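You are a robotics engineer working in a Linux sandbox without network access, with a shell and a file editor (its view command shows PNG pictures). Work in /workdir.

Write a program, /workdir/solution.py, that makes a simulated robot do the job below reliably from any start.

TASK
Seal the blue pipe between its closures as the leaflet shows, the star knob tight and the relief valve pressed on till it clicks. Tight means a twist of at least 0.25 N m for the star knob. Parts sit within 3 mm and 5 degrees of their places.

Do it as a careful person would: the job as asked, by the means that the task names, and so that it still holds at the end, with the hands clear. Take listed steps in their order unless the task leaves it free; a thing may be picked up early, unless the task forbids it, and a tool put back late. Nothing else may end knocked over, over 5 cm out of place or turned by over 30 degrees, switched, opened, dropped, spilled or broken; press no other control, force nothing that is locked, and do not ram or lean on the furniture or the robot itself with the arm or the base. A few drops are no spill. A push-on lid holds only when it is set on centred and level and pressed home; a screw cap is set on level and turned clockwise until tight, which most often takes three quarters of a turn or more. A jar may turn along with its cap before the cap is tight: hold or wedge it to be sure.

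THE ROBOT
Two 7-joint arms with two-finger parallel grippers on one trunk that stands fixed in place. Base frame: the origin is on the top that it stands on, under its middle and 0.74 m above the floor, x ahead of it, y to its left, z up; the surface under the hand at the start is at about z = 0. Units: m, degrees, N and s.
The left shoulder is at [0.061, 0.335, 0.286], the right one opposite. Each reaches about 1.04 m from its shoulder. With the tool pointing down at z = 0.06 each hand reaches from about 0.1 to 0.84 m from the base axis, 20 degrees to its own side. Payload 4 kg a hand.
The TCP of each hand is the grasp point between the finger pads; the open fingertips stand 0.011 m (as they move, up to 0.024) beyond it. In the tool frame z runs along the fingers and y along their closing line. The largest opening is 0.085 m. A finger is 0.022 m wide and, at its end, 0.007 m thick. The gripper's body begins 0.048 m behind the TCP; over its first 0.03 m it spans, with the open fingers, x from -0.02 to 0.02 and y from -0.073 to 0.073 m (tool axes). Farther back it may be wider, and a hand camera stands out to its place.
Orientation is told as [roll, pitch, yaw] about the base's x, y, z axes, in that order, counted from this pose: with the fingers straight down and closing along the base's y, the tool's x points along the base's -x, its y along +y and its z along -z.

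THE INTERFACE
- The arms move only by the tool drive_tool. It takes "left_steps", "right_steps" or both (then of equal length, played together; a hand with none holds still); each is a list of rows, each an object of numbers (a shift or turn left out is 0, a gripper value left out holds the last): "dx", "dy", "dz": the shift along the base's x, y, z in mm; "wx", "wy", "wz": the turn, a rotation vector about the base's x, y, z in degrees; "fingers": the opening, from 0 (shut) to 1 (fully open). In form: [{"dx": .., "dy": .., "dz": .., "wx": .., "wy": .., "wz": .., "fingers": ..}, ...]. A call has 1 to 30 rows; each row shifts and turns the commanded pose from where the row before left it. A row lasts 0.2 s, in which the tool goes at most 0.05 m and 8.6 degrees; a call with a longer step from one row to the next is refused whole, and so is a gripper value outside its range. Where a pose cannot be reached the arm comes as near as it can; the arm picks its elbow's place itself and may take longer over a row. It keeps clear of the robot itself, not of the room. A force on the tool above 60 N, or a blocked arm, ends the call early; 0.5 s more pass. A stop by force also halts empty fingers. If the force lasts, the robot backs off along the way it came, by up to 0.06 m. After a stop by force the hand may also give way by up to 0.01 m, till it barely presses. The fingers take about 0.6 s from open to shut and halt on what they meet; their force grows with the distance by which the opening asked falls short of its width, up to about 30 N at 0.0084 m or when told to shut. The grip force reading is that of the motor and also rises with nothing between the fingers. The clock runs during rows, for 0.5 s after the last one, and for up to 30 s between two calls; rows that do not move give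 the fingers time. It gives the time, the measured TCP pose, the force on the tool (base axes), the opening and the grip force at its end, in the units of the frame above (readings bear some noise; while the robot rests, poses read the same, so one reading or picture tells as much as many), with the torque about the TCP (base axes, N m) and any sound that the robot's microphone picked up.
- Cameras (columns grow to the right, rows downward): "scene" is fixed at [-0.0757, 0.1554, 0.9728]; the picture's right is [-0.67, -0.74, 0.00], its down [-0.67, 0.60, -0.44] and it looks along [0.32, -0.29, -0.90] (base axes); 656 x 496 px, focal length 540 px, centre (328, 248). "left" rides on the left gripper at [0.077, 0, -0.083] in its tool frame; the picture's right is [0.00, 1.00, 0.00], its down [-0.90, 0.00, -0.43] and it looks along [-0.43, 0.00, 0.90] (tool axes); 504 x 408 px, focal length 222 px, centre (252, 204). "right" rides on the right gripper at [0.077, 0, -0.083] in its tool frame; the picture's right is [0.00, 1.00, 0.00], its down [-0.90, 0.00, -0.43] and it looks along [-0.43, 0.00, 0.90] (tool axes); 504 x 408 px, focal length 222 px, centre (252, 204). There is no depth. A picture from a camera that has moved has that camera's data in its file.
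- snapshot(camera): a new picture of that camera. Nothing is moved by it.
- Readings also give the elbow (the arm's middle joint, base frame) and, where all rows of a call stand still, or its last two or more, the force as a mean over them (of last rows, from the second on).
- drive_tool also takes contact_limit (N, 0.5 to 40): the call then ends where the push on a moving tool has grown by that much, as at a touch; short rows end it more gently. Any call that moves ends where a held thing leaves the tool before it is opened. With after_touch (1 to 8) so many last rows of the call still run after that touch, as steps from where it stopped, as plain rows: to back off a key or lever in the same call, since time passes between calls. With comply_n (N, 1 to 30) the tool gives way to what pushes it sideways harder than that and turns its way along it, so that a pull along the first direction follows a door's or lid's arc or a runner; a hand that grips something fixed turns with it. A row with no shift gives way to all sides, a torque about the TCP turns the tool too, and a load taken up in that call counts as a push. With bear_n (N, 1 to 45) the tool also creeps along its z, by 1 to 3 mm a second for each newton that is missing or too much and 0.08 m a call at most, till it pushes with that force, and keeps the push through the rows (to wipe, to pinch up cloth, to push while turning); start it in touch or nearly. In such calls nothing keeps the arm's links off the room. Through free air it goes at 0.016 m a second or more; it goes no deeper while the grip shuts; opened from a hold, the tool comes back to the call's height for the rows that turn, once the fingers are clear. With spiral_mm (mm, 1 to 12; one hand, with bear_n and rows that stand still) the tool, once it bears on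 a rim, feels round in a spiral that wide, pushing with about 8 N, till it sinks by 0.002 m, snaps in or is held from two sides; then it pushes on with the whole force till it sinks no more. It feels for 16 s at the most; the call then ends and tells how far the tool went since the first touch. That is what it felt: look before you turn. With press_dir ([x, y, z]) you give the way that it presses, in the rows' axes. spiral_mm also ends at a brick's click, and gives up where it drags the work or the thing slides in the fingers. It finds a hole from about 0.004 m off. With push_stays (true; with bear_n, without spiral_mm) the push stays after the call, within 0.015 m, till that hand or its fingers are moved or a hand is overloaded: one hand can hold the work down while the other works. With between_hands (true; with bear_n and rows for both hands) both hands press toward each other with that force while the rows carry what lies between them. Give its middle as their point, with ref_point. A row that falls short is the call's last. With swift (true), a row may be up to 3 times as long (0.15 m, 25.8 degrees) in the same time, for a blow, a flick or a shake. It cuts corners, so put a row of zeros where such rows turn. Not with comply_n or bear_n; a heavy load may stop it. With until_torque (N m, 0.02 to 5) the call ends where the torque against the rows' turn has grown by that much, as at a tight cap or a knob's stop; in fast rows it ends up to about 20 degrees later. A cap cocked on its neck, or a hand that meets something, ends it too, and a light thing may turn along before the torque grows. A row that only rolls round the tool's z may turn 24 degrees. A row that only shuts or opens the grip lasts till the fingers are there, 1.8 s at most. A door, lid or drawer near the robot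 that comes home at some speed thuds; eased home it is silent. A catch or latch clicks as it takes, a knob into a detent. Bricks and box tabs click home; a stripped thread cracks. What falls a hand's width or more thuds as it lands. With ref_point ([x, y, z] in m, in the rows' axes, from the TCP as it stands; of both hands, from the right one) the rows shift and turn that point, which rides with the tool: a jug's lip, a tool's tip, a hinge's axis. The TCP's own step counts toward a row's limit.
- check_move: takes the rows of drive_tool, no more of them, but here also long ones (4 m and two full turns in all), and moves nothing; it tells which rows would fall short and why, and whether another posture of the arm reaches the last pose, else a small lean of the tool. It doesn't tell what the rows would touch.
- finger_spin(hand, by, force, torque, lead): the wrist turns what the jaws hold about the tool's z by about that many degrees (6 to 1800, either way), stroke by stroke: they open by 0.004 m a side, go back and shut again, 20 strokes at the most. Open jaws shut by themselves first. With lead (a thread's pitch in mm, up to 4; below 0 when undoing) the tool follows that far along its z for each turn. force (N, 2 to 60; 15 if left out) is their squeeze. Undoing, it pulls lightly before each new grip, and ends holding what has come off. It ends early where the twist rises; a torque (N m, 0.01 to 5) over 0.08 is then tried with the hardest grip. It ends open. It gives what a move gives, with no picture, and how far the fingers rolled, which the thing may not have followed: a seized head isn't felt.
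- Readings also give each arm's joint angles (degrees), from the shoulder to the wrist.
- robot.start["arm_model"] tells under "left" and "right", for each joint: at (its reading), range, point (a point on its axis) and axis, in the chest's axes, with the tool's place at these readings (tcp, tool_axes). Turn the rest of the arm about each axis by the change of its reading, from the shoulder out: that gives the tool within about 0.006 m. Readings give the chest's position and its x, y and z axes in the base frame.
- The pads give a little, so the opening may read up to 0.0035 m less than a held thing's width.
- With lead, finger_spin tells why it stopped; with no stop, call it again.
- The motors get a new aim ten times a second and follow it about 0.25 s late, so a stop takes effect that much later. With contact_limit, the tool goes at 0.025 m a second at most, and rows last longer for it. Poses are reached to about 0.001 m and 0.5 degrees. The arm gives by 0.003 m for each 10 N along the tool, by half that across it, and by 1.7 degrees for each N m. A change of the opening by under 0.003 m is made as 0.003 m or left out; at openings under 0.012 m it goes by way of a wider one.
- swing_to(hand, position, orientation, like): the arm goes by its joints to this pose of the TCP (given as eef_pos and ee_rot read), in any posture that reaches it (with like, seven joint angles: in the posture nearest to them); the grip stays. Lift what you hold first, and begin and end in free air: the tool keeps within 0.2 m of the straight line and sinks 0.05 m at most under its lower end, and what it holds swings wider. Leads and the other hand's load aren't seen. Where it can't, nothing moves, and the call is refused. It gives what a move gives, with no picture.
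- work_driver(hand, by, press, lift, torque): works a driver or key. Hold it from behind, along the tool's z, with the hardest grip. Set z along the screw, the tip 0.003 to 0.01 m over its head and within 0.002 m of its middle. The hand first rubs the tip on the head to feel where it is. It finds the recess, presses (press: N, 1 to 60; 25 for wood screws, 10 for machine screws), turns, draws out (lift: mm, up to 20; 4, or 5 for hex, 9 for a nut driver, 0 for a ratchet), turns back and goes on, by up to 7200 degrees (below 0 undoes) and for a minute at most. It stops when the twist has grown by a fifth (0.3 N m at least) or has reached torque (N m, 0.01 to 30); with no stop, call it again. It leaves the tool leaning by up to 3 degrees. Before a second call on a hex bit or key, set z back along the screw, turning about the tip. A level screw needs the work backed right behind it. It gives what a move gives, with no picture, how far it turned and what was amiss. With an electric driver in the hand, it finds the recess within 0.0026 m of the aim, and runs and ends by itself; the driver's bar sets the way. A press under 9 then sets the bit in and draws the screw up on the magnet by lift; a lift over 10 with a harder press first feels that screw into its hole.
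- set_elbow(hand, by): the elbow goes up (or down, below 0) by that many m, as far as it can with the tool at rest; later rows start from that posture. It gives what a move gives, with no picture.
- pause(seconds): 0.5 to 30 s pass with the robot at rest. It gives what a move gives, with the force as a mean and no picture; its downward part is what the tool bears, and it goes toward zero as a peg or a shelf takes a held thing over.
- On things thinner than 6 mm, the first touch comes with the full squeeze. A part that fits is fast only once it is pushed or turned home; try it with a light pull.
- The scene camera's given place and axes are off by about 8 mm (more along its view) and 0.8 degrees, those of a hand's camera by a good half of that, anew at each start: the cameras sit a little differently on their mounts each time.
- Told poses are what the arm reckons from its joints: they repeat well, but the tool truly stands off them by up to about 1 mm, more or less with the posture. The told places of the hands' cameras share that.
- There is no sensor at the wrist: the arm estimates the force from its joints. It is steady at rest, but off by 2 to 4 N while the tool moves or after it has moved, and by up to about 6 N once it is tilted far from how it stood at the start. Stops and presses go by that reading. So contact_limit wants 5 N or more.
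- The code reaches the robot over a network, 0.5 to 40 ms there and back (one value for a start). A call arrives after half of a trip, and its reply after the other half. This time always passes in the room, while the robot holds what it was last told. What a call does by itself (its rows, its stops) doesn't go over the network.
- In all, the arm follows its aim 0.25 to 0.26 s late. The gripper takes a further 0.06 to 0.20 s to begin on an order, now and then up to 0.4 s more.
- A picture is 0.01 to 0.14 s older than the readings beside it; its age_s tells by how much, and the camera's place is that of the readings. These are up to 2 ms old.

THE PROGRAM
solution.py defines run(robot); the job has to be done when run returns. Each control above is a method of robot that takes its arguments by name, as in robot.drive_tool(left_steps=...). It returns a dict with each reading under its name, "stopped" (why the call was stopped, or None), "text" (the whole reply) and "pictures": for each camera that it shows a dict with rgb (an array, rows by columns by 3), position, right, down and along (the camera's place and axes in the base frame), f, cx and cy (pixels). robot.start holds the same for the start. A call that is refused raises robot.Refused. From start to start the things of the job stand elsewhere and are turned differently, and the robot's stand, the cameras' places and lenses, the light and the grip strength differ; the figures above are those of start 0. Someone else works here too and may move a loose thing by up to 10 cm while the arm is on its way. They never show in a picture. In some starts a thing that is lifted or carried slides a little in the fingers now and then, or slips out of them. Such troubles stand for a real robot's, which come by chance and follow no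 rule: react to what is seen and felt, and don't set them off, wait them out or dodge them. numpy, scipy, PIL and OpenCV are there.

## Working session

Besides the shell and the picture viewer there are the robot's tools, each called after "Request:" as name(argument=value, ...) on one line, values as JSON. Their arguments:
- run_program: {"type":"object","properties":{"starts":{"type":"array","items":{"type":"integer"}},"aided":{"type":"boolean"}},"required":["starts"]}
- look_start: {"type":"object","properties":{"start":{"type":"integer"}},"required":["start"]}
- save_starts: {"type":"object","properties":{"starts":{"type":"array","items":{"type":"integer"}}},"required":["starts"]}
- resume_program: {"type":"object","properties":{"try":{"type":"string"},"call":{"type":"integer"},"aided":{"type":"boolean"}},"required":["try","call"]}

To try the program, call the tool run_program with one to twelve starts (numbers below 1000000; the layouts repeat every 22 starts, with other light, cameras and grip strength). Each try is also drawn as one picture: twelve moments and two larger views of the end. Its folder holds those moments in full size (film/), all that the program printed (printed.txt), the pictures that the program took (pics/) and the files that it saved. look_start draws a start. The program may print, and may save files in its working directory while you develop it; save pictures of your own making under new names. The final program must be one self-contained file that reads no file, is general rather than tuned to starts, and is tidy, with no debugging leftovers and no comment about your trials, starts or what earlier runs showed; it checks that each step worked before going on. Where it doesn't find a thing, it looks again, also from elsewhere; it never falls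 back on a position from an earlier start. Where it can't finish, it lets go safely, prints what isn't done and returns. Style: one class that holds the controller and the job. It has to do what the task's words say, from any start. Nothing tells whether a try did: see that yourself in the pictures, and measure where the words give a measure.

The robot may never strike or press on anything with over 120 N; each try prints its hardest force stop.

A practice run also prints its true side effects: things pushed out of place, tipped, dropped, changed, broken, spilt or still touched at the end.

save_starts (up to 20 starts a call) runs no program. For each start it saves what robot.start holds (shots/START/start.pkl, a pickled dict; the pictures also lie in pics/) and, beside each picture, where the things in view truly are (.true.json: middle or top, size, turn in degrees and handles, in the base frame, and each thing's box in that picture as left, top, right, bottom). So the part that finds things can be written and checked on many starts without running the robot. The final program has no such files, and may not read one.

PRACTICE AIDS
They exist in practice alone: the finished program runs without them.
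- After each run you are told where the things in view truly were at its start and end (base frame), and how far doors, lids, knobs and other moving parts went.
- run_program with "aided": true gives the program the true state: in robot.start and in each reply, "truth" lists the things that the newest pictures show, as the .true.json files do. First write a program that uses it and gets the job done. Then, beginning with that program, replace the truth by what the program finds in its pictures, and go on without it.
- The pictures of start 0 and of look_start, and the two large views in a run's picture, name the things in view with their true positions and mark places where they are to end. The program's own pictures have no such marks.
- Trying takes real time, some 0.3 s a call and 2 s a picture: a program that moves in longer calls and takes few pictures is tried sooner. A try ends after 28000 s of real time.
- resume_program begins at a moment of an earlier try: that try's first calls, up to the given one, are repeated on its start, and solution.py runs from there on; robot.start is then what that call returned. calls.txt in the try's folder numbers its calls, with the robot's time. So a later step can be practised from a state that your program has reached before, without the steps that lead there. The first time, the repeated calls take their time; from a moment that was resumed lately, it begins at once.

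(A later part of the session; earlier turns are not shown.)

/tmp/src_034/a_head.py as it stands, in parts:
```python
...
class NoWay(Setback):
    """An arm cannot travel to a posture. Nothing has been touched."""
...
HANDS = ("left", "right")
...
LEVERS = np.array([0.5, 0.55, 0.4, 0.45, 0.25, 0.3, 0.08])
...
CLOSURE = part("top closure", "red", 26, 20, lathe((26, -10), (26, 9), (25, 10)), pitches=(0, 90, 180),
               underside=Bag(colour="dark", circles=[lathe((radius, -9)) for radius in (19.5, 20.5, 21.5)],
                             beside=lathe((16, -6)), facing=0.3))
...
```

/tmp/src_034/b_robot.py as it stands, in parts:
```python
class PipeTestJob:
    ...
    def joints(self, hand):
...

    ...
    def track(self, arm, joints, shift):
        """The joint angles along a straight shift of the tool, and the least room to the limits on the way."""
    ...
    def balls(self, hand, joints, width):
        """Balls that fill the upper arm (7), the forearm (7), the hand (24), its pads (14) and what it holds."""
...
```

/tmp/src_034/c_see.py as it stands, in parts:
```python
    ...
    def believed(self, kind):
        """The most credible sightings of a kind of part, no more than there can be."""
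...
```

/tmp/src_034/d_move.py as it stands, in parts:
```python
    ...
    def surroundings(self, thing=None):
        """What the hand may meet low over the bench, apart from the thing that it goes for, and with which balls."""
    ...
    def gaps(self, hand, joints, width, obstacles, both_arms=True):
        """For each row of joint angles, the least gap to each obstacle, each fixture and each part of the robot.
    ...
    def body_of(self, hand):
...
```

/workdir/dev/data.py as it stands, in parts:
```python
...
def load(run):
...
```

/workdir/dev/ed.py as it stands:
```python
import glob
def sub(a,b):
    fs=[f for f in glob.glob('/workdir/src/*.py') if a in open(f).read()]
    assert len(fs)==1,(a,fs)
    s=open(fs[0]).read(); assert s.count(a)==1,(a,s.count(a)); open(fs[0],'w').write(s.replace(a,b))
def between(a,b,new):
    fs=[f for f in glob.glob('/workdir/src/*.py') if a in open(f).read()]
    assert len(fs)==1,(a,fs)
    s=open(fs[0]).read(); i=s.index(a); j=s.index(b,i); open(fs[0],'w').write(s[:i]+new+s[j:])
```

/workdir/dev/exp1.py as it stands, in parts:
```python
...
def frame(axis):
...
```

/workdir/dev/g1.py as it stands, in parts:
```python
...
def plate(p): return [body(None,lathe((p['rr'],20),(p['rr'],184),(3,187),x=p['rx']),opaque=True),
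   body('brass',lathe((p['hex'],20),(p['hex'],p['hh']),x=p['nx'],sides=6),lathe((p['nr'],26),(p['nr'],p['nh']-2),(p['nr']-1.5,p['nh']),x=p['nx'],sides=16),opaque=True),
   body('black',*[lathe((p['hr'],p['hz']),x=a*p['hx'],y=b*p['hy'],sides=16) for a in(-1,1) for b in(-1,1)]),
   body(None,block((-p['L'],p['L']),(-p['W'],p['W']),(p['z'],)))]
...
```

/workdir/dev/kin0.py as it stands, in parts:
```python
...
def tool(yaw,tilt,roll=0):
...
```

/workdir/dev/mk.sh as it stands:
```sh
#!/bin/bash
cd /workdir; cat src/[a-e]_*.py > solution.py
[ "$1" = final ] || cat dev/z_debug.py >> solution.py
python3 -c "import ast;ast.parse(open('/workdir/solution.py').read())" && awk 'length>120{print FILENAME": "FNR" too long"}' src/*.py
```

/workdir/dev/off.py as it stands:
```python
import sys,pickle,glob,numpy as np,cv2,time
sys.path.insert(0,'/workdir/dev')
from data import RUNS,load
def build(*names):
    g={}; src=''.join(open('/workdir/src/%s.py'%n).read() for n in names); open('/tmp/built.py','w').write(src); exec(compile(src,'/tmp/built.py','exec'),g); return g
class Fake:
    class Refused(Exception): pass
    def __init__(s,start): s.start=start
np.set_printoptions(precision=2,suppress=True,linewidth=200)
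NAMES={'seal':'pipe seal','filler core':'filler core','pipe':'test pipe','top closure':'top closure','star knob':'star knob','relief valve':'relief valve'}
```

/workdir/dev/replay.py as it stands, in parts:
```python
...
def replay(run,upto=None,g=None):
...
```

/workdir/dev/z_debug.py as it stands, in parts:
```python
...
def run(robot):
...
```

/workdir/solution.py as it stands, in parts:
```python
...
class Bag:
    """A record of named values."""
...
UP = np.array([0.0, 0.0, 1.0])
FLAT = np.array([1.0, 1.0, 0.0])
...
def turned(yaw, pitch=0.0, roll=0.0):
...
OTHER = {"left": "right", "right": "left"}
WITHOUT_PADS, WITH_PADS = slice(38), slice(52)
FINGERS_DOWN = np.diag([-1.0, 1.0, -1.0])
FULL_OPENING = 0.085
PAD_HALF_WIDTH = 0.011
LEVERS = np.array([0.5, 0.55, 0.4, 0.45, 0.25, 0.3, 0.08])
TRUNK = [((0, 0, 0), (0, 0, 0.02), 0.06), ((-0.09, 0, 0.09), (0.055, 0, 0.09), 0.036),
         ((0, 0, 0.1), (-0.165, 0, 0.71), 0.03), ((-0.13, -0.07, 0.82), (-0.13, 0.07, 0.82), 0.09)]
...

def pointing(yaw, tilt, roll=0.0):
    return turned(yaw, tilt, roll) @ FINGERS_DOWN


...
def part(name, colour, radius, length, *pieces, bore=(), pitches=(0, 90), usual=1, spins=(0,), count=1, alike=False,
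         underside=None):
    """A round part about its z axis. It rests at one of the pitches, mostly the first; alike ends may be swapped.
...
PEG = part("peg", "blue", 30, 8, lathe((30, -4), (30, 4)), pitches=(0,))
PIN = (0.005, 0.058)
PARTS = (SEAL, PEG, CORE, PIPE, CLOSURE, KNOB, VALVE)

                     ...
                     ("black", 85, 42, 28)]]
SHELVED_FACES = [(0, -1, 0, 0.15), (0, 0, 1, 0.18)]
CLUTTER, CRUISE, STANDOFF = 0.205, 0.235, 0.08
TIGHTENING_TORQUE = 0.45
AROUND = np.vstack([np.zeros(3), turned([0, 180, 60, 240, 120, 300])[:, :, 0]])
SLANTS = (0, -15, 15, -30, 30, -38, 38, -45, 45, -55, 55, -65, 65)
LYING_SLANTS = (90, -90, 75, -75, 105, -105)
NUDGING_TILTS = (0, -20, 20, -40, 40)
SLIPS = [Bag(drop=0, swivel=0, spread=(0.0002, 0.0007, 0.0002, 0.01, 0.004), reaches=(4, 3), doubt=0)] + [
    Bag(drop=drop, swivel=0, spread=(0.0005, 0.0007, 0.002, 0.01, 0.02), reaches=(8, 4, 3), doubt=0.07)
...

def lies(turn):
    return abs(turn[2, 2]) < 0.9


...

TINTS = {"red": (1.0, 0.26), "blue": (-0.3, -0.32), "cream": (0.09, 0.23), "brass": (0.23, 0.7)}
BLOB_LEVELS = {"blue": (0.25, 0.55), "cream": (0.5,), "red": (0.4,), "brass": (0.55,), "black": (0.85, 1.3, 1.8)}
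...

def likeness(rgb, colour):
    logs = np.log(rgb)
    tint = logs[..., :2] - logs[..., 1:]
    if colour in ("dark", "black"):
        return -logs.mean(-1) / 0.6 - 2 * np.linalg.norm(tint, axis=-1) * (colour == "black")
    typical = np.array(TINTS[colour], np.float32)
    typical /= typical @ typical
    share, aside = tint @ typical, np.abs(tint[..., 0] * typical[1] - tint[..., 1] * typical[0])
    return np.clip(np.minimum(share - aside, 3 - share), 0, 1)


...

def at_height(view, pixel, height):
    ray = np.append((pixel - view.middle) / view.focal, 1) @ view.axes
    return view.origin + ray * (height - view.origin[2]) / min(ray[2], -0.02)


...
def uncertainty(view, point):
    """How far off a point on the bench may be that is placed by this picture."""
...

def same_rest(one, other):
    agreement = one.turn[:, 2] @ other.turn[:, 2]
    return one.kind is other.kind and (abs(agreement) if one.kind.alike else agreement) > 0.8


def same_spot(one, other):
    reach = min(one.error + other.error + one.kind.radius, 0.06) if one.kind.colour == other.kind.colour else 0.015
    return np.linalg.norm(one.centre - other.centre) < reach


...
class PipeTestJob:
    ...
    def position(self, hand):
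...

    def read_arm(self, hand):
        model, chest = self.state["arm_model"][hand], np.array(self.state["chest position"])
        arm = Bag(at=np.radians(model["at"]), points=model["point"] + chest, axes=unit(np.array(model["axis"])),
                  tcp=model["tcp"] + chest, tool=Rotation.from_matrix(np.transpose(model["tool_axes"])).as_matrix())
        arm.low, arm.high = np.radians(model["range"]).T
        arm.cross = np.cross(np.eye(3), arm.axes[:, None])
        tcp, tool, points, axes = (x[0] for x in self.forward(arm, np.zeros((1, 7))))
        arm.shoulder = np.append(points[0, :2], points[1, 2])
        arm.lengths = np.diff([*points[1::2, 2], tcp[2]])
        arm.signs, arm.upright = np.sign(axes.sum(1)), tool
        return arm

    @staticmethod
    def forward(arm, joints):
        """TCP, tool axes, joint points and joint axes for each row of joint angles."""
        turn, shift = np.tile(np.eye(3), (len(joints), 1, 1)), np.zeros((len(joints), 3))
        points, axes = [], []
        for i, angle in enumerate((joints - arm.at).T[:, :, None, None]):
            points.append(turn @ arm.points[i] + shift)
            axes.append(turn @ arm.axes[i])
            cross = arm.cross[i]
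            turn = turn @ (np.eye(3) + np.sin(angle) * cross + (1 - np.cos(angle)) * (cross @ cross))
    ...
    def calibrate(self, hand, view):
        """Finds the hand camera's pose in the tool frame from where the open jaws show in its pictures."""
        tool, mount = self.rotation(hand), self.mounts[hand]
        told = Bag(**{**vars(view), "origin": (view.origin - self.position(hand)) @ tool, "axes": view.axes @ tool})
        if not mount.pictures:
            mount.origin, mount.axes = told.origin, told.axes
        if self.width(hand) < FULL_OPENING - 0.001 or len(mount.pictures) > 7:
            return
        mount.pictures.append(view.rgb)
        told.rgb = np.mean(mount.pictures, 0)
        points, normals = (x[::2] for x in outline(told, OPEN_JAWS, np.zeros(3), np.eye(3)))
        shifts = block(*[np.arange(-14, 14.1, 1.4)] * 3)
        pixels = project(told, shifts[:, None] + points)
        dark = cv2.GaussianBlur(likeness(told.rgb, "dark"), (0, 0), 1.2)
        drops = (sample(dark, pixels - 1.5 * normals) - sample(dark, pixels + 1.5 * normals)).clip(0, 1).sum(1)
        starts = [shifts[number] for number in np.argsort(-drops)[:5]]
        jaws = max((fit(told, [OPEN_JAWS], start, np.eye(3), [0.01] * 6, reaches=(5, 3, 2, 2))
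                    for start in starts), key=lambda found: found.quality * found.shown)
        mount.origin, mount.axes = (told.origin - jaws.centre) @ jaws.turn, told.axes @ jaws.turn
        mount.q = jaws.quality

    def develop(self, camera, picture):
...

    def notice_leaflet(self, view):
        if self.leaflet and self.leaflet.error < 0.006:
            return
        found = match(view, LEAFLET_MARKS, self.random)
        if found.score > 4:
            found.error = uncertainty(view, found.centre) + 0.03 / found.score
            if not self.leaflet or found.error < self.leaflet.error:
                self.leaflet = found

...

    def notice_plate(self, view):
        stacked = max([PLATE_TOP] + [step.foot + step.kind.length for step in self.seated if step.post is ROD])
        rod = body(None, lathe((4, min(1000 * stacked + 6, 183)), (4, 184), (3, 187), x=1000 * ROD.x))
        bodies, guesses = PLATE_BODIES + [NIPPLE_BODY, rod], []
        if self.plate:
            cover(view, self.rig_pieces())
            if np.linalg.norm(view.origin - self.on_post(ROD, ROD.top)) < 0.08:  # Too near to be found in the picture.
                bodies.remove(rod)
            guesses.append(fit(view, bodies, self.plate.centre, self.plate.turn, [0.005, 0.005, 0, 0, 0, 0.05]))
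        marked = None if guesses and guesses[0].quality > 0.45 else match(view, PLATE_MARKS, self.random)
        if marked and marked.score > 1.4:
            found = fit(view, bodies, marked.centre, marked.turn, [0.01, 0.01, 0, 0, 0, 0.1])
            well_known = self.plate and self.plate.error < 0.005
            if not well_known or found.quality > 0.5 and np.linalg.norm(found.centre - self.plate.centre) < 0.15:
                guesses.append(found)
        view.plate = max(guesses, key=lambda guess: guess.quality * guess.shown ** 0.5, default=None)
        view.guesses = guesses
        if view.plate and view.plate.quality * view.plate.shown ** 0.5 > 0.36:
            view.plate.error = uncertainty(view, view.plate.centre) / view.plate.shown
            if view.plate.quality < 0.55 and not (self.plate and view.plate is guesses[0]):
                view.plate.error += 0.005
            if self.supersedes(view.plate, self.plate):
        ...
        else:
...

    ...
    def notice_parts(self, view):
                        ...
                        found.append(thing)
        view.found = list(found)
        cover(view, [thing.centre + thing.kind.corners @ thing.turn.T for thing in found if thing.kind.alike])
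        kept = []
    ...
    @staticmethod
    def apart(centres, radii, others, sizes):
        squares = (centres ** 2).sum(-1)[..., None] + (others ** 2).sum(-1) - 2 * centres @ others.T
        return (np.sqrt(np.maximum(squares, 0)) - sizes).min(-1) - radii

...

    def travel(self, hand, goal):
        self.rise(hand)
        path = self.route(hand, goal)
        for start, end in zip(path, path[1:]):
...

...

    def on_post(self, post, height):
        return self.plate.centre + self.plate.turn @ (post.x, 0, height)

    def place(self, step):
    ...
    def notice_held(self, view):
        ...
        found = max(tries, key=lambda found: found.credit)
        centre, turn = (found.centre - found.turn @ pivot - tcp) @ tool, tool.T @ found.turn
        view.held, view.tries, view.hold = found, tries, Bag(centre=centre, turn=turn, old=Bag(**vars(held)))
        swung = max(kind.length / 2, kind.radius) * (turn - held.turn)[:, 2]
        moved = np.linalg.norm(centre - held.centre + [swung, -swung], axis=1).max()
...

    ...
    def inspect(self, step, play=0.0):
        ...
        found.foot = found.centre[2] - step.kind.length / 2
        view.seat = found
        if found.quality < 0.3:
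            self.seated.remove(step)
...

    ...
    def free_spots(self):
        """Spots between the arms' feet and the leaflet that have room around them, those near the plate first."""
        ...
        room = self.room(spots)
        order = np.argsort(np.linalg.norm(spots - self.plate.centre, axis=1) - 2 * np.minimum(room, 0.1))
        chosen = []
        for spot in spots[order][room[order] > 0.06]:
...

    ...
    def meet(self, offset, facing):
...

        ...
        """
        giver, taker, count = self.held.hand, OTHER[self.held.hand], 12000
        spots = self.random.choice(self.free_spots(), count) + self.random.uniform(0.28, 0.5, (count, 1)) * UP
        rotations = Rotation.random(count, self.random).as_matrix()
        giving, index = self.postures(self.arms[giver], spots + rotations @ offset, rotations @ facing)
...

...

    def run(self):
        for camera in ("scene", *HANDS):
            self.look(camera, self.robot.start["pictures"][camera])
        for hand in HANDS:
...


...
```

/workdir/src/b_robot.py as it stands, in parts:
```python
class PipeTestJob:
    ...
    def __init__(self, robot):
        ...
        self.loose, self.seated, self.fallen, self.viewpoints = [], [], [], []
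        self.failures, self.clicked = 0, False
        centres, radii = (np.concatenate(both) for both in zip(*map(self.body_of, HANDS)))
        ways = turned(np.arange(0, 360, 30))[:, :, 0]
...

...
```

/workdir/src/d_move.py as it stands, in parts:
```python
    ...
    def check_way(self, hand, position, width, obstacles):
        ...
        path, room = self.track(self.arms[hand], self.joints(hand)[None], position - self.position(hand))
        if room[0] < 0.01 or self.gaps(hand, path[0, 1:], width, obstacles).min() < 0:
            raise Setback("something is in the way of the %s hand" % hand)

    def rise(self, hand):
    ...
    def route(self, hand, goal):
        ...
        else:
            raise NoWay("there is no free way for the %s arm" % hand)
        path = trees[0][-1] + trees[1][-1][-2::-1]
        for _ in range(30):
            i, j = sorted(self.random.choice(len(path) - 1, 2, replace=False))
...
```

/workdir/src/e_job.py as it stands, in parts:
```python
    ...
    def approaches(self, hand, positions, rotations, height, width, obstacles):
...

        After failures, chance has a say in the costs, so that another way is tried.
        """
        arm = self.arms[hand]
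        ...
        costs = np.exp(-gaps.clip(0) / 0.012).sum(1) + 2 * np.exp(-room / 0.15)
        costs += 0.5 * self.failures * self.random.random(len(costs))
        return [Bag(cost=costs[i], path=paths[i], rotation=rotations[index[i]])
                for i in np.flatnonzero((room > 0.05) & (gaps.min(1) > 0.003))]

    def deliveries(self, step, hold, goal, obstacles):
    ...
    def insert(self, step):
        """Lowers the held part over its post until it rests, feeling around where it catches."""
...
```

```bash
cd /workdir; sed -n 357,384p runs/029_start12/printed.txt | cut -c1-330; grep -h "chest\b" -r runs/029_start12/calls.txt | head -2; python3 - <<'E'
import sys; sys.path.insert(0,'/workdir/dev')
from replay import *
g=build('a_head','b_robot','c_see','d_move','e_job'); globals().update(g)
L=pickle.load(open('/workdir/runs/029_start12/log.pkl','rb'))
print([ (e['n'],e['state']['time_s']) for e in L['log'] if 370<e['state']['time_s']<392])
E
```

```text
STEP top closure 370.6
  PLAN top closure [  41.8 -232.8   10. ] left cost 2.22 pick 0.86 drop 0.21 tilt 30 slant 30 [ 69.6  50.  -33.8 114.  115.4  25.6  73.1]
    373.2 r swing_to dev8 -> [ 373.3 -328.5  369.5] [0.1, 0.0, 70.4] F [0.1, -0.9, -0.4] w 57.7 0.1 
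    374.4 l drive 1x{'fingers': 1.0}  -> [191.8  43.7 257. ] [-0.3, -29.9, 120.0] F [-1.8, 0.3, -2.6] w 85.1 0.0 
    376.1 l swing_to dev3 -> [231.3  11.4 297.3] [6.3, -32.0, 118.8] F [-3.6, 0.8, -1.6] w 85.1 0.1 
    379.0 l swing_to dev2 -> [311.5 -66.4 244.9] [0.5, -7.9, 60.4] F [-0.8, 0.7, -0.1] w 85.1 0.0 
    381.8 l swing_to dev0 -> [ 300.6 -223.9  310.7] [-26.2, -19.0, -2.3] F [2.1, 1.9, 1.5] w 85.1 0.0 
    384.1 l swing_to dev1 -> [  98.6 -212.7  245.5] [-0.9, -24.8, -73.9] F [1.0, 0.8, 1.1] w 85.1 0.0 
    385.2 l swing_to dev1 -> [  41.7 -229.5  263.6] [0.0, -30.1, -89.8] F [0.9, 1.1, 0.2] w 85.1 0.1 
   LOOK 77 left 0.3s noplate [(0.0, 0.0)]
         knob[ 177. -167.] p0 q0.90 l0.15 u2.1 | peg[233. 279.] p0 q0.89 l0.15 u3.4 | valve[ 318. -186.] p0 q0.84 l0.15 u2.3 | *closure[  42. -233.] p0 q0.69 l0.15 u1.5 e[-0.4 -0.3 -0. ]
Setback: something is in the way of the left hand
   LOOK 78 scene 0.4s noplate [(0.29, 0.11)]
         knob[ 177. -167.] p0 q0.90 l0.15 u2.1 | *peg[233. 279.] p0 q0.89 l0.15 u3.4 | *valve[ 318. -186.] p0 q0.84 l0.15 u2.3 e[ 0.3  0.2 -0. ] | closure[  42. -233.] p0 q0.69 l0.15 u1.5
  TRUTH [('pipe seal', [0.189, 0.047, 0.028], 0), ('pipe seal', [0.189, 0.047, 0.148], 180)]
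STEP top closure 385.2
  PLAN top closure [  41.6 -233.3   10. ] left cost 2.04 pick 0.93 drop 0.20 tilt 30 slant 30 [ 69.7  50.  -33.7 113.9 115.2  25.6  73.3]
    388.4 r swing_to dev8 -> [ 373.3 -328.5  369.5] [0.1, 0.0, 70.4] F [0.1, -0.8, -0.4] w 57.7 0.0 
    389.1 l drive 1x{'fingers': 1.0}  -> [  42.1 -229.5  263.4] [-0.1, -30.1, -89.7] F [1.0, 0.9, 0.3] w 85.1 0.0 
    389.9 l swing_to dev1 -> [  41.2 -230.   263.5] [-0.1, -30.1, -89.7] F [0.7, 0.0, 0.9] w 85.1 0.0 
   LOOK 79 left 0.3s noplate [(0.0, 0.0)]
         knob[ 177. -167.] p0 q0.90 l0.15 u2.1 | peg[233. 279.] p0 q0.89 l0.15 u3.4 | valve[ 318. -186.] p0 q0.84 l0.15 u2.3 | *closure[  42. -233.] p0 q0.69 l0.15 u1.5 e[-0.2 -0.4 -0. ]
Setback: something is in the way of the left hand
   LOOK 80 scene 0.4s noplate [(0.3, 0.11)]
         knob[ 177. -167.] p0 q0.90 l0.15 u2.1 | *peg[233. 279.] p0 q0.89 l0.15 u3.4 | *valve[ 318. -186.] p0 q0.84 l0.15 u2.3 e[ 0.3  0.2 -0. ] | closure[  42. -233.] p0 q0.69 l0.15 u1.5
  TRUTH [('pipe seal', [0.189, 0.047, 0.028], 0), ('pipe seal', [0.189, 0.047, 0.148], 180)]
STEP top closure 389.9
  PLAN top closure [  41.8 -233.4   10. ] left cost 2.52 pick 1.40 drop 0.33 tilt 30 slant 30 [ 69.6  50.  -33.7 113.9 115.2  25.6  73.3]
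[(77, 385.2), (78, 385.2), (79, 389.9), (80, 389.9)]
```

```bash
cd /workdir/dev; cat > /tmp/t.py <<'E'
import sys; sys.path.insert(0,'/workdir/dev')
from replay import *
g=build('a_head','b_robot','c_see','d_move','e_job'); globals().update(g)
for job,e,v in replay('/workdir/runs/029_start12',77,g): pass
hand='left'; thing=job.believed(CLOSURE)[0]
print(np.degrees(job.joints('right')), job.arms['right'].shoulder)
path,room=job.track(job.arms[hand],job.joints(hand)[None],np.array([0,0,-.235]))
print(room)
obs=job.surroundings(thing); print(len(obs))
print((1000*job.gaps(hand,path[0,1:],.07,obs)).min(0).round())
print((1000*job.gaps(hand,path[0,1:],.07,obs,False)).min(0).round())
c,r=job.balls(hand,path[0,1:],.07); oc,orr=job.body_of('right')
d=np.linalg.norm(c[:,:,None]-oc,axis=-1)-r[:,None]-orr
print(np.unravel_index(d.argmin(),d.shape),d.min(), oc[:8])
E
python3 /tmp/t.py
```

```text
[  -7.6    0.3   -7.6   94.7    0.    85.1 -109.7] [ 0.06 -0.33  0.29]
[-1.]
13
[ 39.  68. 287. 274. 197. 281.  83. 163. 247. 180. 157. 147. 147. 268. 360.  42.  48.  27. 159. 276.  27. 143.  19.]
[ 39.  68. 287. 274. 197. 281.  83. 163. 247. 180. 157. 147. 147. 268. 360.  42.  48.  27. 159. 276.  27. 143.   8.]
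(np.int64(0), np.int64(19), np.int64(6)) 0.04360348726397887 [[ 0.06 -0.34  0.71]
 [ 0.06 -0.34  0.65]
 [ 0.06 -0.34  0.59]
 [ 0.06 -0.34  0.53]
 [ 0.06 -0.34  0.47]
 [ 0.06 -0.34  0.41]
 [ 0.06 -0.34  0.35]
 [ 0.06 -0.34  0.71]]
```

```bash
cd /workdir/dev; python3 - <<'E'
from ed import *
sub('''        self.failures, self.clicked = 0, False
''','''        self.dead_ends = {hand: [] for hand in HANDS}
        self.failures, self.clicked = 0, False
''')
sub('''        if room[0] < 0.01 or self.gaps(hand, path[0, 1:], width, obstacles).min() < 0:
''','''        if room[0] < 0.01 or self.gaps(hand, path[0, 1:], width, obstacles).min() < 0:
            self.dead_ends[hand].append(self.joints(hand))
''')
sub('''        else:
            raise NoWay("there is no free way for the %s arm" % hand)
''','''        else:
            self.dead_ends[hand].append(goal)
            raise NoWay("there is no free way for the %s arm" % hand)
''')
sub('''        After failures, chance has a say in the costs, so that another way is tried.
''','''        Ways near a posture that proved a dead end cost more, and after failures chance has a say in the costs.
''')
sub('''        costs += 0.5 * self.failures * self.random.random(len(costs))
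''','''        costs += 0.5 * self.failures * self.random.random(len(costs))
        for dead_end in self.dead_ends[hand]:
            costs += 2 * np.exp(-((np.abs(paths - dead_end) @ LEVERS).min(1) / 0.15) ** 2)
''')
E
cd ..; dev/mk.sh; cat dev/z_flip.py; cat dev/z_drop.py
```

```text
# ---- test: turn parts upside down before the job
_FLIP=[0,4,5,6]
_old_assemble=PipeTestJob.assemble
def _flip(s,step):
    s.survey([step.kind]); things=[t for t in s.believed(step.kind) if t.turn[2]@step.turn[2]>0.5]
    if not things: return
    s.take(step,s.plan(step,things[0],None,SLANTS))
    s.hand_over(inverted(step)); s.put_aside()
def _assemble(s,step):
    while _FLIP:
        k=_FLIP.pop(0); print('FLIP',STEPS[k].name,s.state['time_s'])
        if not s.attempt(_flip,s,STEPS[k]): s.attempt(s.recover,True)
    return _old_assemble(s,step)
PipeTestJob.assemble=_assemble

# ---- test: let go of parts in mid-air
_DROP={}
_SEED=1; _P=.4
def _init(s,r,robot):
    g=np.random.default_rng([_SEED,int(abs(s.position('left')).sum()*1e4)])
    for st in STEPS:
        if g.random()<_P: _DROP[st.name]=(g.choice(['lift','lift','way','post']),g.random(3))
    print('DROPS',_DROP)
_wrap('__init__',_init)
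def _letgo(s,mode):
    h=s.held
    if h and _DROP.get(h.step.name,[0])[0]==mode:
        r=_DROP.pop(h.step.name)[1]
        if mode=='post': s.drive(h.hand,s.position(h.hand)+0.05*(r-.5)*FLAT-0.03*r[2]*UP)
        print('LETGO',h.step.name,mode,1000*s.foot_height())
        s.call('drive_tool',**{h.hand+'_steps':[{'fingers':(h.width+0.006)/0.085},{},{},{}]})
_old_rise=PipeTestJob.rise
def _rise(s,hand):
    h=s.held
    if h and h.hand==hand and _DROP.get(h.step.name,[0])[0]=='lift':
        s.drive(hand,s.position(hand)+(0.05+0.15*_DROP[h.step.name][1][0])*UP); _letgo(s,'lift')
    _old_rise(s,hand)
PipeTestJob.rise=_rise
_old_swing=PipeTestJob.swing
def _swing(s,hand,a,b):
    h=s.held
    if h and h.hand==hand and _DROP.get(h.step.name,[0])[0]=='way':
        _old_swing(s,hand,a,(a+b)/2); _letgo(s,'way')
    _old_swing(s,hand,a,b)
PipeTestJob.swing=_swing
_wrap('carry',lambda s,r,*a:_letgo(s,'post'))
def _truth(s,r,*a):
    print('  TRUTH',[(x['name'],x['centre'],x.get('tilt')) for x in _LOG[-1]['truth'] or [] if s.fallen and x['name']==_NAMES[s.fallen[-1].name]])
_wrap('recover',_truth)
```

```bash
cd /workdir/dev; python3 - <<'E'
from ed import *
sub('''        mount.q = jaws.quality
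''','')
sub('''        view.found = list(found)
''','')
sub('''        view.held, view.tries, view.hold = found, tries, Bag(centre=centre, turn=turn, old=Bag(**vars(held)))
''','')
sub('''        view.seat = found
''','')
between('''        view.plate = max(guesses''','''    @staticmethod
    def supersedes''','''        best = max(guesses, key=lambda guess: guess.quality * guess.shown ** 0.5, default=None)
        if best and best.quality * best.shown ** 0.5 > 0.36:
            best.error = uncertainty(view, best.centre) / best.shown
            if best.quality < 0.55 and not (self.plate and best is guesses[0]):
                best.error += 0.005
            if self.supersedes(best, self.plate):
                self.plate = best

''')
sub('''    def notice_plate(self, view):
''','''    def notice_plate(self, view):
        """Follows the base plate by its edges, holes, nipple and rod, or finds it anew by its marks."""
''')
sub('''    def notice_leaflet(self, view):
''','''    def notice_leaflet(self, view):
        """Finds the leaflet's stand, which the arms have to keep clear of, by the pattern of its drawings."""
''')
sub('''        order = np.argsort(np.linalg.norm(spots - self.plate.centre, axis=1) - 2 * np.minimum(room, 0.1))
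''','''        middle = self.plate.centre if self.plate else corners.mean(0)
        order = np.argsort(np.linalg.norm(spots - middle, axis=1) - 2 * np.minimum(room, 0.1))
''')
sub('''        spots = self.random.choice(self.free_spots(), count) + self.random.uniform(0.28, 0.5, (count, 1)) * UP
''','''        below = self.free_spots() or [self.position(giver) * FLAT]
        spots = self.random.choice(below, count) + self.random.uniform(0.28, 0.5, (count, 1)) * UP
''')
sub('''LEVERS = np.array([0.5, 0.55, 0.4, 0.45, 0.25, 0.3, 0.08])
TRUNK =''','''LEVERS = np.array([0.5, 0.55, 0.4, 0.45, 0.25, 0.3, 0.08])  # About how far each joint moves the hand per radian.
# The trunk as capsules (start, end, radius), and the edges of an open finger in the tool frame.
TRUNK =''')
sub('''WITHOUT_PADS, WITH_PADS = slice(38), slice(52)
''','''WITHOUT_PADS, WITH_PADS = slice(38), slice(52)  # Which of an arm's balls have to keep clear of an obstacle.
''')
sub('''PIN = (0.005, 0.058)
''','''PIN = (0.005, 0.058)  # Radius and length of a cylinder about the peg's middle that takes in its pin.
''')
sub('''CLUTTER, CRUISE, STANDOFF = 0.205, 0.235, 0.08
TIGHTENING_TORQUE = 0.45
AROUND = np.vstack([np.zeros(3), turned([0, 180, 60, 240, 120, 300])[:, :, 0]])
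SLANTS = (0, -15, 15, -30, 30, -38, 38, -45, 45, -55, 55, -65, 65)
LYING_SLANTS = (90, -90, 75, -75, 105, -105)
NUDGING_TILTS = (0, -20, 20, -40, 40)
SLIPS =''','''

# The steps and how their parts are held

CLUTTER = 0.205  # Nothing loose is higher than this.
CRUISE = 0.235  # Hands and their loads travel at least this high.
STANDOFF = 0.08  # The hands wait this far apart before and after one takes a part from the other.
TIGHTENING_TORQUE = 0.45
AROUND = np.vstack([np.zeros(3), turned([0, 180, 60, 240, 120, 300])[:, :, 0]])
SLANTS = (0, -15, 15, -30, 30, -38, 38, -45, 45, -55, 55, -65, 65)  # Below 0, the hand's camera is on the low side.
LYING_SLANTS = (90, -90, 75, -75, 105, -105)
NUDGING_TILTS = (0, -20, 20, -40, 40)
# What may have become of a part between the pads: it stayed, it slid down, or it swivelled.
SLIPS =''')
sub('''SHELVED_FACES = [(0, -1, 0, 0.15), (0, 0, 1, 0.18)]
''','''SHELVED_FACES = [(0, -1, 0, 0.15), (0, 0, 1, 0.18)]  # The strip along the wall where bottles and boxes stand.
''')
sub('''TINTS = {"red"''','''# The logarithms of red over green and of green over blue, and the levels of likeness at which patches are cut out.
TINTS = {"red"''')
sub('''def likeness(rgb, colour):
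''','''def likeness(rgb, colour):
    """How much each pixel is of this colour: about 0 for the bench top, about 1 for the part."""
''')
sub('''def at_height(view, pixel, height):
''','''def at_height(view, pixel, height):
    """The point at this height that the pixel shows."""
''')
sub('''def pointing(yaw, tilt, roll=0.0):
''','''def pointing(yaw, tilt, roll=0.0):
    """The tool's rotation, counted from the fingers pointing straight down."""
''')
sub('''def lies(turn):
''','''def lies(turn):
    """Whether a part that is turned so rests on its side."""
''')
sub('''def same_rest(one, other):
''','''def same_rest(one, other):
    """Whether two sightings show the same kind of part with its axis the same way."""
''')
sub('''def same_spot(one, other):
''','''def same_spot(one, other):
    """Whether two sightings are too near each other to be of different things."""
''')
sub('''    def read_arm(self, hand):
''','''    def read_arm(self, hand):
        """The arm's model in the base frame."""
''')
sub('''    def apart(centres, radii, others, sizes):
''','''    def apart(centres, radii, others, sizes):
        """The gap from each ball to the nearest of the others."""
''')
sub('''    def travel(self, hand, goal):
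''','''    def travel(self, hand, goal):
        """Takes the arm to these joint angles, above everything loose."""
''')
sub('''    def on_post(self, post, height):
''','''    def on_post(self, post, height):
        """The point at this height on the axis of the rod or the nipple."""
''')
sub('''    def run(self):
''','''    def run(self):
        """Takes the steps in their order, each one again after a setback, until all are done or one keeps failing."""
''')
E
cat > inject.py <<'E'
s=open('/workdir/solution.py').read()
def after(a,b):
    global s
    assert s.count(a)==1,a
    s=s.replace(a,a+b)
after('''        best = max(guesses, key=lambda guess: guess.quality * guess.shown ** 0.5, default=None)
''','''        view.guesses, view.plate = guesses, best if best and best.quality * best.shown ** 0.5 > 0.36 else None
''')
after('''        centre, turn = (found.centre - found.turn @ pivot - tcp) @ tool, tool.T @ found.turn
''','''        view.held, view.tries, view.hold = found, tries, Bag(centre=centre, turn=turn, old=Bag(**vars(held)))
''')
open('/workdir/solution.py','w').write(s+open('/workdir/dev/z_debug.py').read())
E
sed -i 's#cat dev/z_debug.py >> solution.py#python3 dev/inject.py#' mk.sh; cd ..; dev/mk.sh; dev/mk.sh final; python3 -m pyflakes solution.py 2>&1 | head; grep -n "The steps and how" -B6 -A3 solution.py
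```

```text
python3.13: No module named pyflakes
208-                     ("black", 50, 141, 20), ("black", -51, 226, 24), ("black", -113, 172, 16),
209-                     ("black", 92, 172, 16), ("black", -11, 262, 16), ("black", -155, 199, 24),
210-                     ("black", 85, 42, 28)]]
211-SHELVED_FACES = [(0, -1, 0, 0.15), (0, 0, 1, 0.18)]  # The strip along the wall where bottles and boxes stand.
212-
213-
214:# The steps and how their parts are held
215-
216-CLUTTER = 0.205  # Nothing loose is higher than this.
217-CRUISE = 0.235  # Hands and their loads travel at least this high.
```

Request:
run_program(starts=[44,46,49,51,52,55,58,59,61,63,65,47])

```text
start 44: the program ran to its end; ended at 627 s after 277 calls; force stops 0; side effects: none; picture: runs/035_start44/film.png
truly, at the start (base frame, m): 
truly, at the end (base frame, m): bottom closure middle [0.274, 0.006, 0.094], turned 50.0 degrees; pipe seal middle [0.261, -0.011, 0.028], turned -9.0 degrees; test pipe middle [0.26, -0.011, 0.088], turned 104.0 degrees; pipe seal middle [0.261, -0.011, 0.148], turned 7.0 degrees; top closure middle [0.261, -0.011, 0.162], turned -82.0 degrees; star knob middle [0.26, -0.011, 0.183], turned 117.0 degrees; relief valve middle [0.311, 0.05, 0.048], turned 44.0 degrees; core peg middle [0.282, 0.159, 0.016], turned -122.0 degrees
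Setback: the pipe slipped out of the hand
Setback: the grip on the seal failed
Setback: the top closure slipped out of the hand
The pipe is sealed, the star knob is tight and the relief valve is on.

start 46: the program ran to its end; ended at 562 s after 229 calls; force stops 0; side effects: none; picture: runs/035_start46/film.png
truly, at the start (base frame, m): bottom closure middle [0.209, 0.013, 0.094], turned -110.0 degrees; pipe seal middle [0.029, 0.245, 0.008], turned 88.0 degrees; filler core middle [0.053, 0.139, 0.065], turned -82.0 degrees; test pipe middle [0.163, 0.208, 0.06], turned 48.0 degrees; pipe seal middle [0.079, -0.102, 0.008], turned -110.0 degrees; top closure middle [-0.008, -0.205, 0.01], turned -102.0 degrees; star knob middle [0.242, -0.171, 0.012], turned -91.0 degrees; relief valve middle [0.147, -0.269, 0.02], turned -102.0 degrees; reagent bottle middle [0.54, -0.39, 0.078], turned -105.0 degrees; leaflet middle [0.416, -0.059, 0.133], turned -97.0 degrees; retain box middle [0.54, -0.57, 0.038], turned -93.0 degrees
truly, at the end (base frame, m): bottom closure middle [0.209, 0.013, 0.094], turned -110.0 degrees; pipe seal middle [0.216, 0.034, 0.028], turned -77.0 degrees; test pipe middle [0.216, 0.034, 0.088], turned -27.0 degrees; pipe seal middle [0.216, 0.034, 0.148], turned -77.0 degrees; top closure middle [0.216, 0.034, 0.162], turned 18.0 degrees; star knob middle [0.217, 0.034, 0.183], turned -117.0 degrees; relief valve middle [0.189, -0.041, 0.048], turned 63.0 degrees; core peg middle [0.053, 0.139, 0.016], turned -82.0 degrees
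The pipe is sealed, the star knob is tight and the relief valve is on.

start 49: the program ran to its end; ended at 599 s after 248 calls; force stops 0; side effects: none; picture: runs/035_start49/film.png
truly, at the start (base frame, m): bottom closure middle [0.172, 0.024, 0.094], turned -76.0 degrees; pipe seal middle [0.036, 0.15, 0.008], turned -109.0 degrees; filler core middle [0.221, 0.171, 0.065], turned -86.0 degrees; test pipe middle [0.158, 0.341, 0.06], turned -49.0 degrees; pipe seal middle [0.058, -0.095, 0.008], turned -60.0 degrees; top closure middle [0.011, -0.196, 0.01], turned 5.0 degrees; star knob middle [0.3, -0.117, 0.012], turned -115.0 degrees; relief valve middle [0.136, -0.115, 0.011], turned 151.0 degrees; leaflet middle [0.43, 0.18, 0.133], turned -102.0 degrees; core peg middle [0.221, 0.171, 0.016], turned -86.0 degrees; reagent bottle middle [0.54, -0.39, 0.078], turned -105.0 degrees
truly, at the end (base frame, m): bottom closure middle [0.172, 0.024, 0.094], turned -76.0 degrees; pipe seal middle [0.166, 0.045, 0.028], turned -93.0 degrees; test pipe middle [0.167, 0.045, 0.088], turned -34.0 degrees; top closure middle [0.167, 0.046, 0.162], turned 110.0 degrees; star knob middle [0.167, 0.046, 0.183], turned -165.0 degrees; relief valve middle [0.186, -0.032, 0.048], turned -16.0 degrees; leaflet middle [0.43, 0.18, 0.133], turned -102.0 degrees; reagent bottle middle [0.54, -0.39, 0.078], turned -105.0 degrees
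The pipe is sealed, the star knob is tight and the relief valve is on.

start 51: the program ran to its end; ended at 665 s after 285 calls; force stops 0; side effects: none; picture: runs/035_start51/film.png
truly, at the start (base frame, m): bottom closure middle [0.157, -0.199, 0.094], turned -91.0 degrees; pipe seal middle [0.042, -0.111, 0.008], turned -60.0 degrees; filler core middle [0.191, 0.059, 0.065], turned -129.0 degrees; test pipe middle [0.174, -0.045, 0.06], turned 45.0 degrees; pipe seal middle [0.008, -0.227, 0.008], turned -100.0 degrees; top closure middle [0.059, -0.438, 0.01], turned -87.0 degrees; star knob middle [0.269, -0.273, 0.012], turned -147.0 degrees; relief valve middle [0.198, -0.394, 0.011], turned -70.0 degrees; leaflet middle [0.464, -0.266, 0.133], turned -102.0 degrees; reagent bottle middle [0.54, -0.59, 0.078], turned -105.0 degrees; core peg middle [0.191, 0.059, 0.016], turned -129.0 degrees; retain box middle [0.54, -0.77, 0.038], turned -93.0 degrees
truly, at the end (base frame, m): bottom closure middle [0.157, -0.199, 0.094], turned -91.0 degrees; pipe seal middle [0.157, -0.177, 0.028], turned 138.0 degrees; test pipe middle [0.157, -0.176, 0.088], turned 15.0 degrees; top closure middle [0.157, -0.177, 0.162], turned 18.0 degrees; star knob middle [0.158, -0.177, 0.183], turned 179.0 degrees; relief valve middle [0.156, -0.257, 0.048], turned -28.0 degrees; reagent bottle middle [0.54, -0.59, 0.078], turned -105.0 degrees; leaflet middle [0.464, -0.266, 0.133], turned -102.0 degrees; core peg middle [0.191, 0.059, 0.016], turned -129.0 degrees
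Setback: the seal slipped out of the hand
Setback: something is in the way of the left hand
Setback: the left hand cannot put the seal down there
The pipe is sealed, the star knob is tight and the relief valve is on.

start 52: the program ran to its end; ended at 598 s after 253 calls; force stops 0; side effects: none; picture: runs/035_start52/film.png
truly, at the start (base frame, m): bottom closure middle [0.265, -0.131, 0.094], turned -154.0 degrees; pipe seal middle [0.223, 0.007, 0.008], turned 155.0 degrees; filler core middle [0.14, 0.079, 0.065], turned -103.0 degrees; test pipe middle [0.089, 0.216, 0.06], turned -115.0 degrees; pipe seal middle [0.039, -0.196, 0.008], turned -97.0 degrees; top closure middle [0.182, -0.377, 0.01], turned -54.0 degrees; star knob middle [0.263, -0.258, 0.012], turned -111.0 degrees; relief valve middle [0.179, -0.262, 0.02], turned -86.0 degrees; leaflet middle [0.482, -0.092, 0.133], turned -87.0 degrees; reagent bottle middle [0.59, -0.54, 0.078], turned -105.0 degrees; retain box middle [0.59, -0.72, 0.038], turned -93.0 degrees
truly, at the end (base frame, m): bottom closure middle [0.265, -0.131, 0.094], turned -154.0 degrees; pipe seal middle [0.285, -0.122, 0.028], turned -173.0 degrees; test pipe middle [0.284, -0.121, 0.088], turned 80.0 degrees; pipe seal middle [0.285, -0.122, 0.148], turned -83.0 degrees; top closure middle [0.285, -0.122, 0.162], turned -53.0 degrees; star knob middle [0.285, -0.122, 0.183], turned -146.0 degrees; relief valve middle [0.213, -0.157, 0.048], turned -72.0 degrees; core peg middle [0.14, 0.079, 0.016], turned -103.0 degrees
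Setback: the relief valve is not where it was
The pipe is sealed, the star knob is tight and the relief valve is on.

start 55: the program ran to its end; ended at 645 s after 270 calls; force stops 0; side effects: none; picture: runs/035_start55/film.png
truly, at the start (base frame, m): bottom closure middle [0.19, -0.122, 0.094], turned -115.0 degrees; pipe seal middle [0.047, -0.105, 0.008], turned -98.0 degrees; filler core middle [0.092, 0.066, 0.065], turned -95.0 degrees; test pipe middle [-0.01, 0.1, 0.06], turned -163.0 degrees; pipe seal middle [0.149, -0.288, 0.008], turned -120.0 degrees; star knob middle [0.174, -0.368, 0.012], turned -85.0 degrees; relief valve middle [0.178, -0.455, 0.011], turned 29.0 degrees; leaflet middle [0.401, -0.188, 0.133], turned -95.0 degrees; reagent bottle middle [0.54, -0.59, 0.078], turned -105.0 degrees; core peg middle [0.092, 0.066, 0.016], turned -95.0 degrees; retain box middle [0.54, -0.77, 0.038], turned -93.0 degrees
truly, at the end (base frame, m): bottom closure middle [0.19, -0.122, 0.094], turned -115.0 degrees; pipe seal middle [0.199, -0.102, 0.028], turned -110.0 degrees; test pipe middle [0.199, -0.103, 0.088], turned -146.0 degrees; top closure middle [0.199, -0.102, 0.162], turned -45.0 degrees; star knob middle [0.2, -0.102, 0.183], turned -150.0 degrees; relief valve middle [0.166, -0.174, 0.048], turned -45.0 degrees; leaflet middle [0.401, -0.188, 0.133], turned -95.0 degrees
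Setback: the pipe slipped out of the hand
The pipe is sealed, the star knob is tight and the relief valve is on.

start 58: the program ran to its end; ended at 547 s after 220 calls; force stops 0; side effects: none; picture: runs/035_start58/film.png
truly, at the start (base frame, m): 
truly, at the end (base frame, m): bottom closure middle [0.194, -0.003, 0.094], turned 82.0 degrees; pipe seal middle [0.191, -0.026, 0.028], turned 111.0 degrees; test pipe middle [0.19, -0.026, 0.088], turned -89.0 degrees; top closure middle [0.191, -0.026, 0.162], turned 24.0 degrees; star knob middle [0.191, -0.025, 0.183], turned -108.0 degrees; relief valve middle [0.203, 0.054, 0.048], turned 166.0 degrees; leaflet middle [0.429, 0.055, 0.133], turned -87.0 degrees; core peg middle [0.228, 0.152, 0.016], turned -108.0 degrees
The pipe is sealed, the star knob is tight and the relief valve is on.

start 59: the program ran to its end; ended at 602 s after 251 calls; force stops 0; side effects: none; picture: runs/035_start59/film.png
truly, at the start (base frame, m): 
truly, at the end (base frame, m): bottom closure middle [0.238, 0.347, 0.094], turned -7.0 degrees; pipe seal middle [0.216, 0.35, 0.028], turned -42.0 degrees; test pipe middle [0.217, 0.35, 0.088], turned -96.0 degrees; top closure middle [0.216, 0.35, 0.162], turned -160.0 degrees; star knob middle [0.216, 0.35, 0.183], turned -105.0 degrees; relief valve middle [0.295, 0.34, 0.048], turned -141.0 degrees
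The pipe is sealed, the star knob is tight and the relief valve is on.

start 61: the program ran to its end; ended at 669 s after 295 calls; force stops 0; side effects: none; picture: runs/035_start61/film.png
truly, at the start (base frame, m): bottom closure middle [0.181, 0.196, 0.094], turned 144.0 degrees; pipe seal middle [-0.037, 0.335, 0.008], turned -122.0 degrees; filler core middle [0.192, 0.355, 0.065], turned -72.0 degrees; pipe seal middle [0.149, -0.047, 0.008], turned -91.0 degrees; top closure middle [-0.013, -0.114, 0.01], turned -83.0 degrees; star knob middle [0.09, 0.056, 0.012], turned -80.0 degrees; relief valve middle [0.255, -0.121, 0.011], turned 146.0 degrees; leaflet middle [0.461, 0.255, 0.133], turned -99.0 degrees; core peg middle [0.192, 0.355, 0.016], turned -72.0 degrees
truly, at the end (base frame, m): bottom closure middle [0.181, 0.196, 0.094], turned 143.0 degrees; pipe seal middle [0.199, 0.184, 0.028], turned -69.0 degrees; test pipe middle [0.199, 0.184, 0.088], turned -91.0 degrees; top closure middle [0.199, 0.183, 0.162], turned -8.0 degrees; star knob middle [0.199, 0.183, 0.183], turned 127.0 degrees; relief valve middle [0.135, 0.231, 0.048], turned 46.0 degrees; reagent bottle middle [0.54, -0.29, 0.078], turned -105.0 degrees; core peg middle [0.192, 0.355, 0.016], turned -72.0 degrees; leaflet middle [0.461, 0.255, 0.133], turned -99.0 degrees
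Setback: the seal is not to be seen
Setback: the seal is not where it was
Setback: there is no free way for the left arm
The pipe is sealed, the star knob is tight and the relief valve is on.

start 63: the program ran to its end; ended at 599 s after 256 calls; force stops 0; side effects: none; picture: runs/035_start63/film.png
truly, at the start (base frame, m): 
truly, at the end (base frame, m): bottom closure middle [0.256, 0.311, 0.094], turned 127.0 degrees; pipe seal middle [0.268, 0.294, 0.028], turned -174.0 degrees; test pipe middle [0.268, 0.294, 0.088], turned -114.0 degrees; pipe seal middle [0.268, 0.294, 0.148], turned -117.0 degrees; top closure middle [0.268, 0.294, 0.162], turned 139.0 degrees; star knob middle [0.269, 0.294, 0.183], turned -140.0 degrees; relief valve middle [0.221, 0.358, 0.048], turned 71.0 degrees; core peg middle [0.26, 0.528, 0.016], turned -118.0 degrees
The pipe is sealed, the star knob is tight and the relief valve is on.

start 65: the program ran to its end; ended at 583 s after 248 calls; force stops 0; side effects: none; picture: runs/035_start65/film.png
truly, at the start (base frame, m): 
truly, at the end (base frame, m): bottom closure middle [0.18, 0.055, 0.094], turned -103.0 degrees; pipe seal middle [0.184, 0.077, 0.028], turned -61.0 degrees; test pipe middle [0.184, 0.076, 0.088], turned -71.0 degrees; top closure middle [0.185, 0.076, 0.162], turned 26.0 degrees; star knob middle [0.184, 0.077, 0.183], turned 35.0 degrees; relief valve middle [0.166, -0.001, 0.048], turned -58.0 degrees; leaflet middle [0.374, 0.15, 0.133], turned -91.0 degrees; core peg middle [0.193, 0.288, 0.016], turned -110.0 degrees; reagent bottle middle [0.54, -0.39, 0.078], turned -105.0 degrees
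Setback: the relief valve is not where it was
The pipe is sealed, the star knob is tight and the relief valve is on.

start 47: the program ran to its end; ended at 546 s after 219 calls; force stops 0; side effects: none; picture: runs/035_start47/film.png
truly, at the start (base frame, m): bottom closure middle [0.27, -0.331, 0.094], turned 102.0 degrees; pipe seal middle [0.142, -0.236, 0.008], turned -107.0 degrees; filler core middle [0.175, -0.117, 0.065], turned -59.0 degrees; test pipe middle [0.059, -0.143, 0.06], turned -29.0 degrees; pipe seal middle [0.36, -0.502, 0.008], turned -64.0 degrees; top closure middle [0.417, -0.557, 0.01], turned -21.0 degrees; star knob middle [0.426, -0.392, 0.012], turned -25.0 degrees; relief valve middle [0.439, -0.47, 0.011], turned 23.0 degrees; leaflet middle [0.431, -0.103, 0.133], turned -35.0 degrees
truly, at the end (base frame, m): bottom closure middle [0.27, -0.331, 0.094], turned 102.0 degrees; pipe seal middle [0.274, -0.352, 0.028], turned -62.0 degrees; test pipe middle [0.274, -0.352, 0.088], turned 31.0 degrees; pipe seal middle [0.275, -0.352, 0.148], turned -50.0 degrees; top closure middle [0.275, -0.352, 0.162], turned -82.0 degrees; star knob middle [0.275, -0.353, 0.183], turned -61.0 degrees; relief valve middle [0.259, -0.274, 0.048], turned 105.0 degrees; leaflet middle [0.431, -0.103, 0.133], turned -35.0 degrees
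The pipe is sealed, the star knob is tight and the relief valve is on.
```

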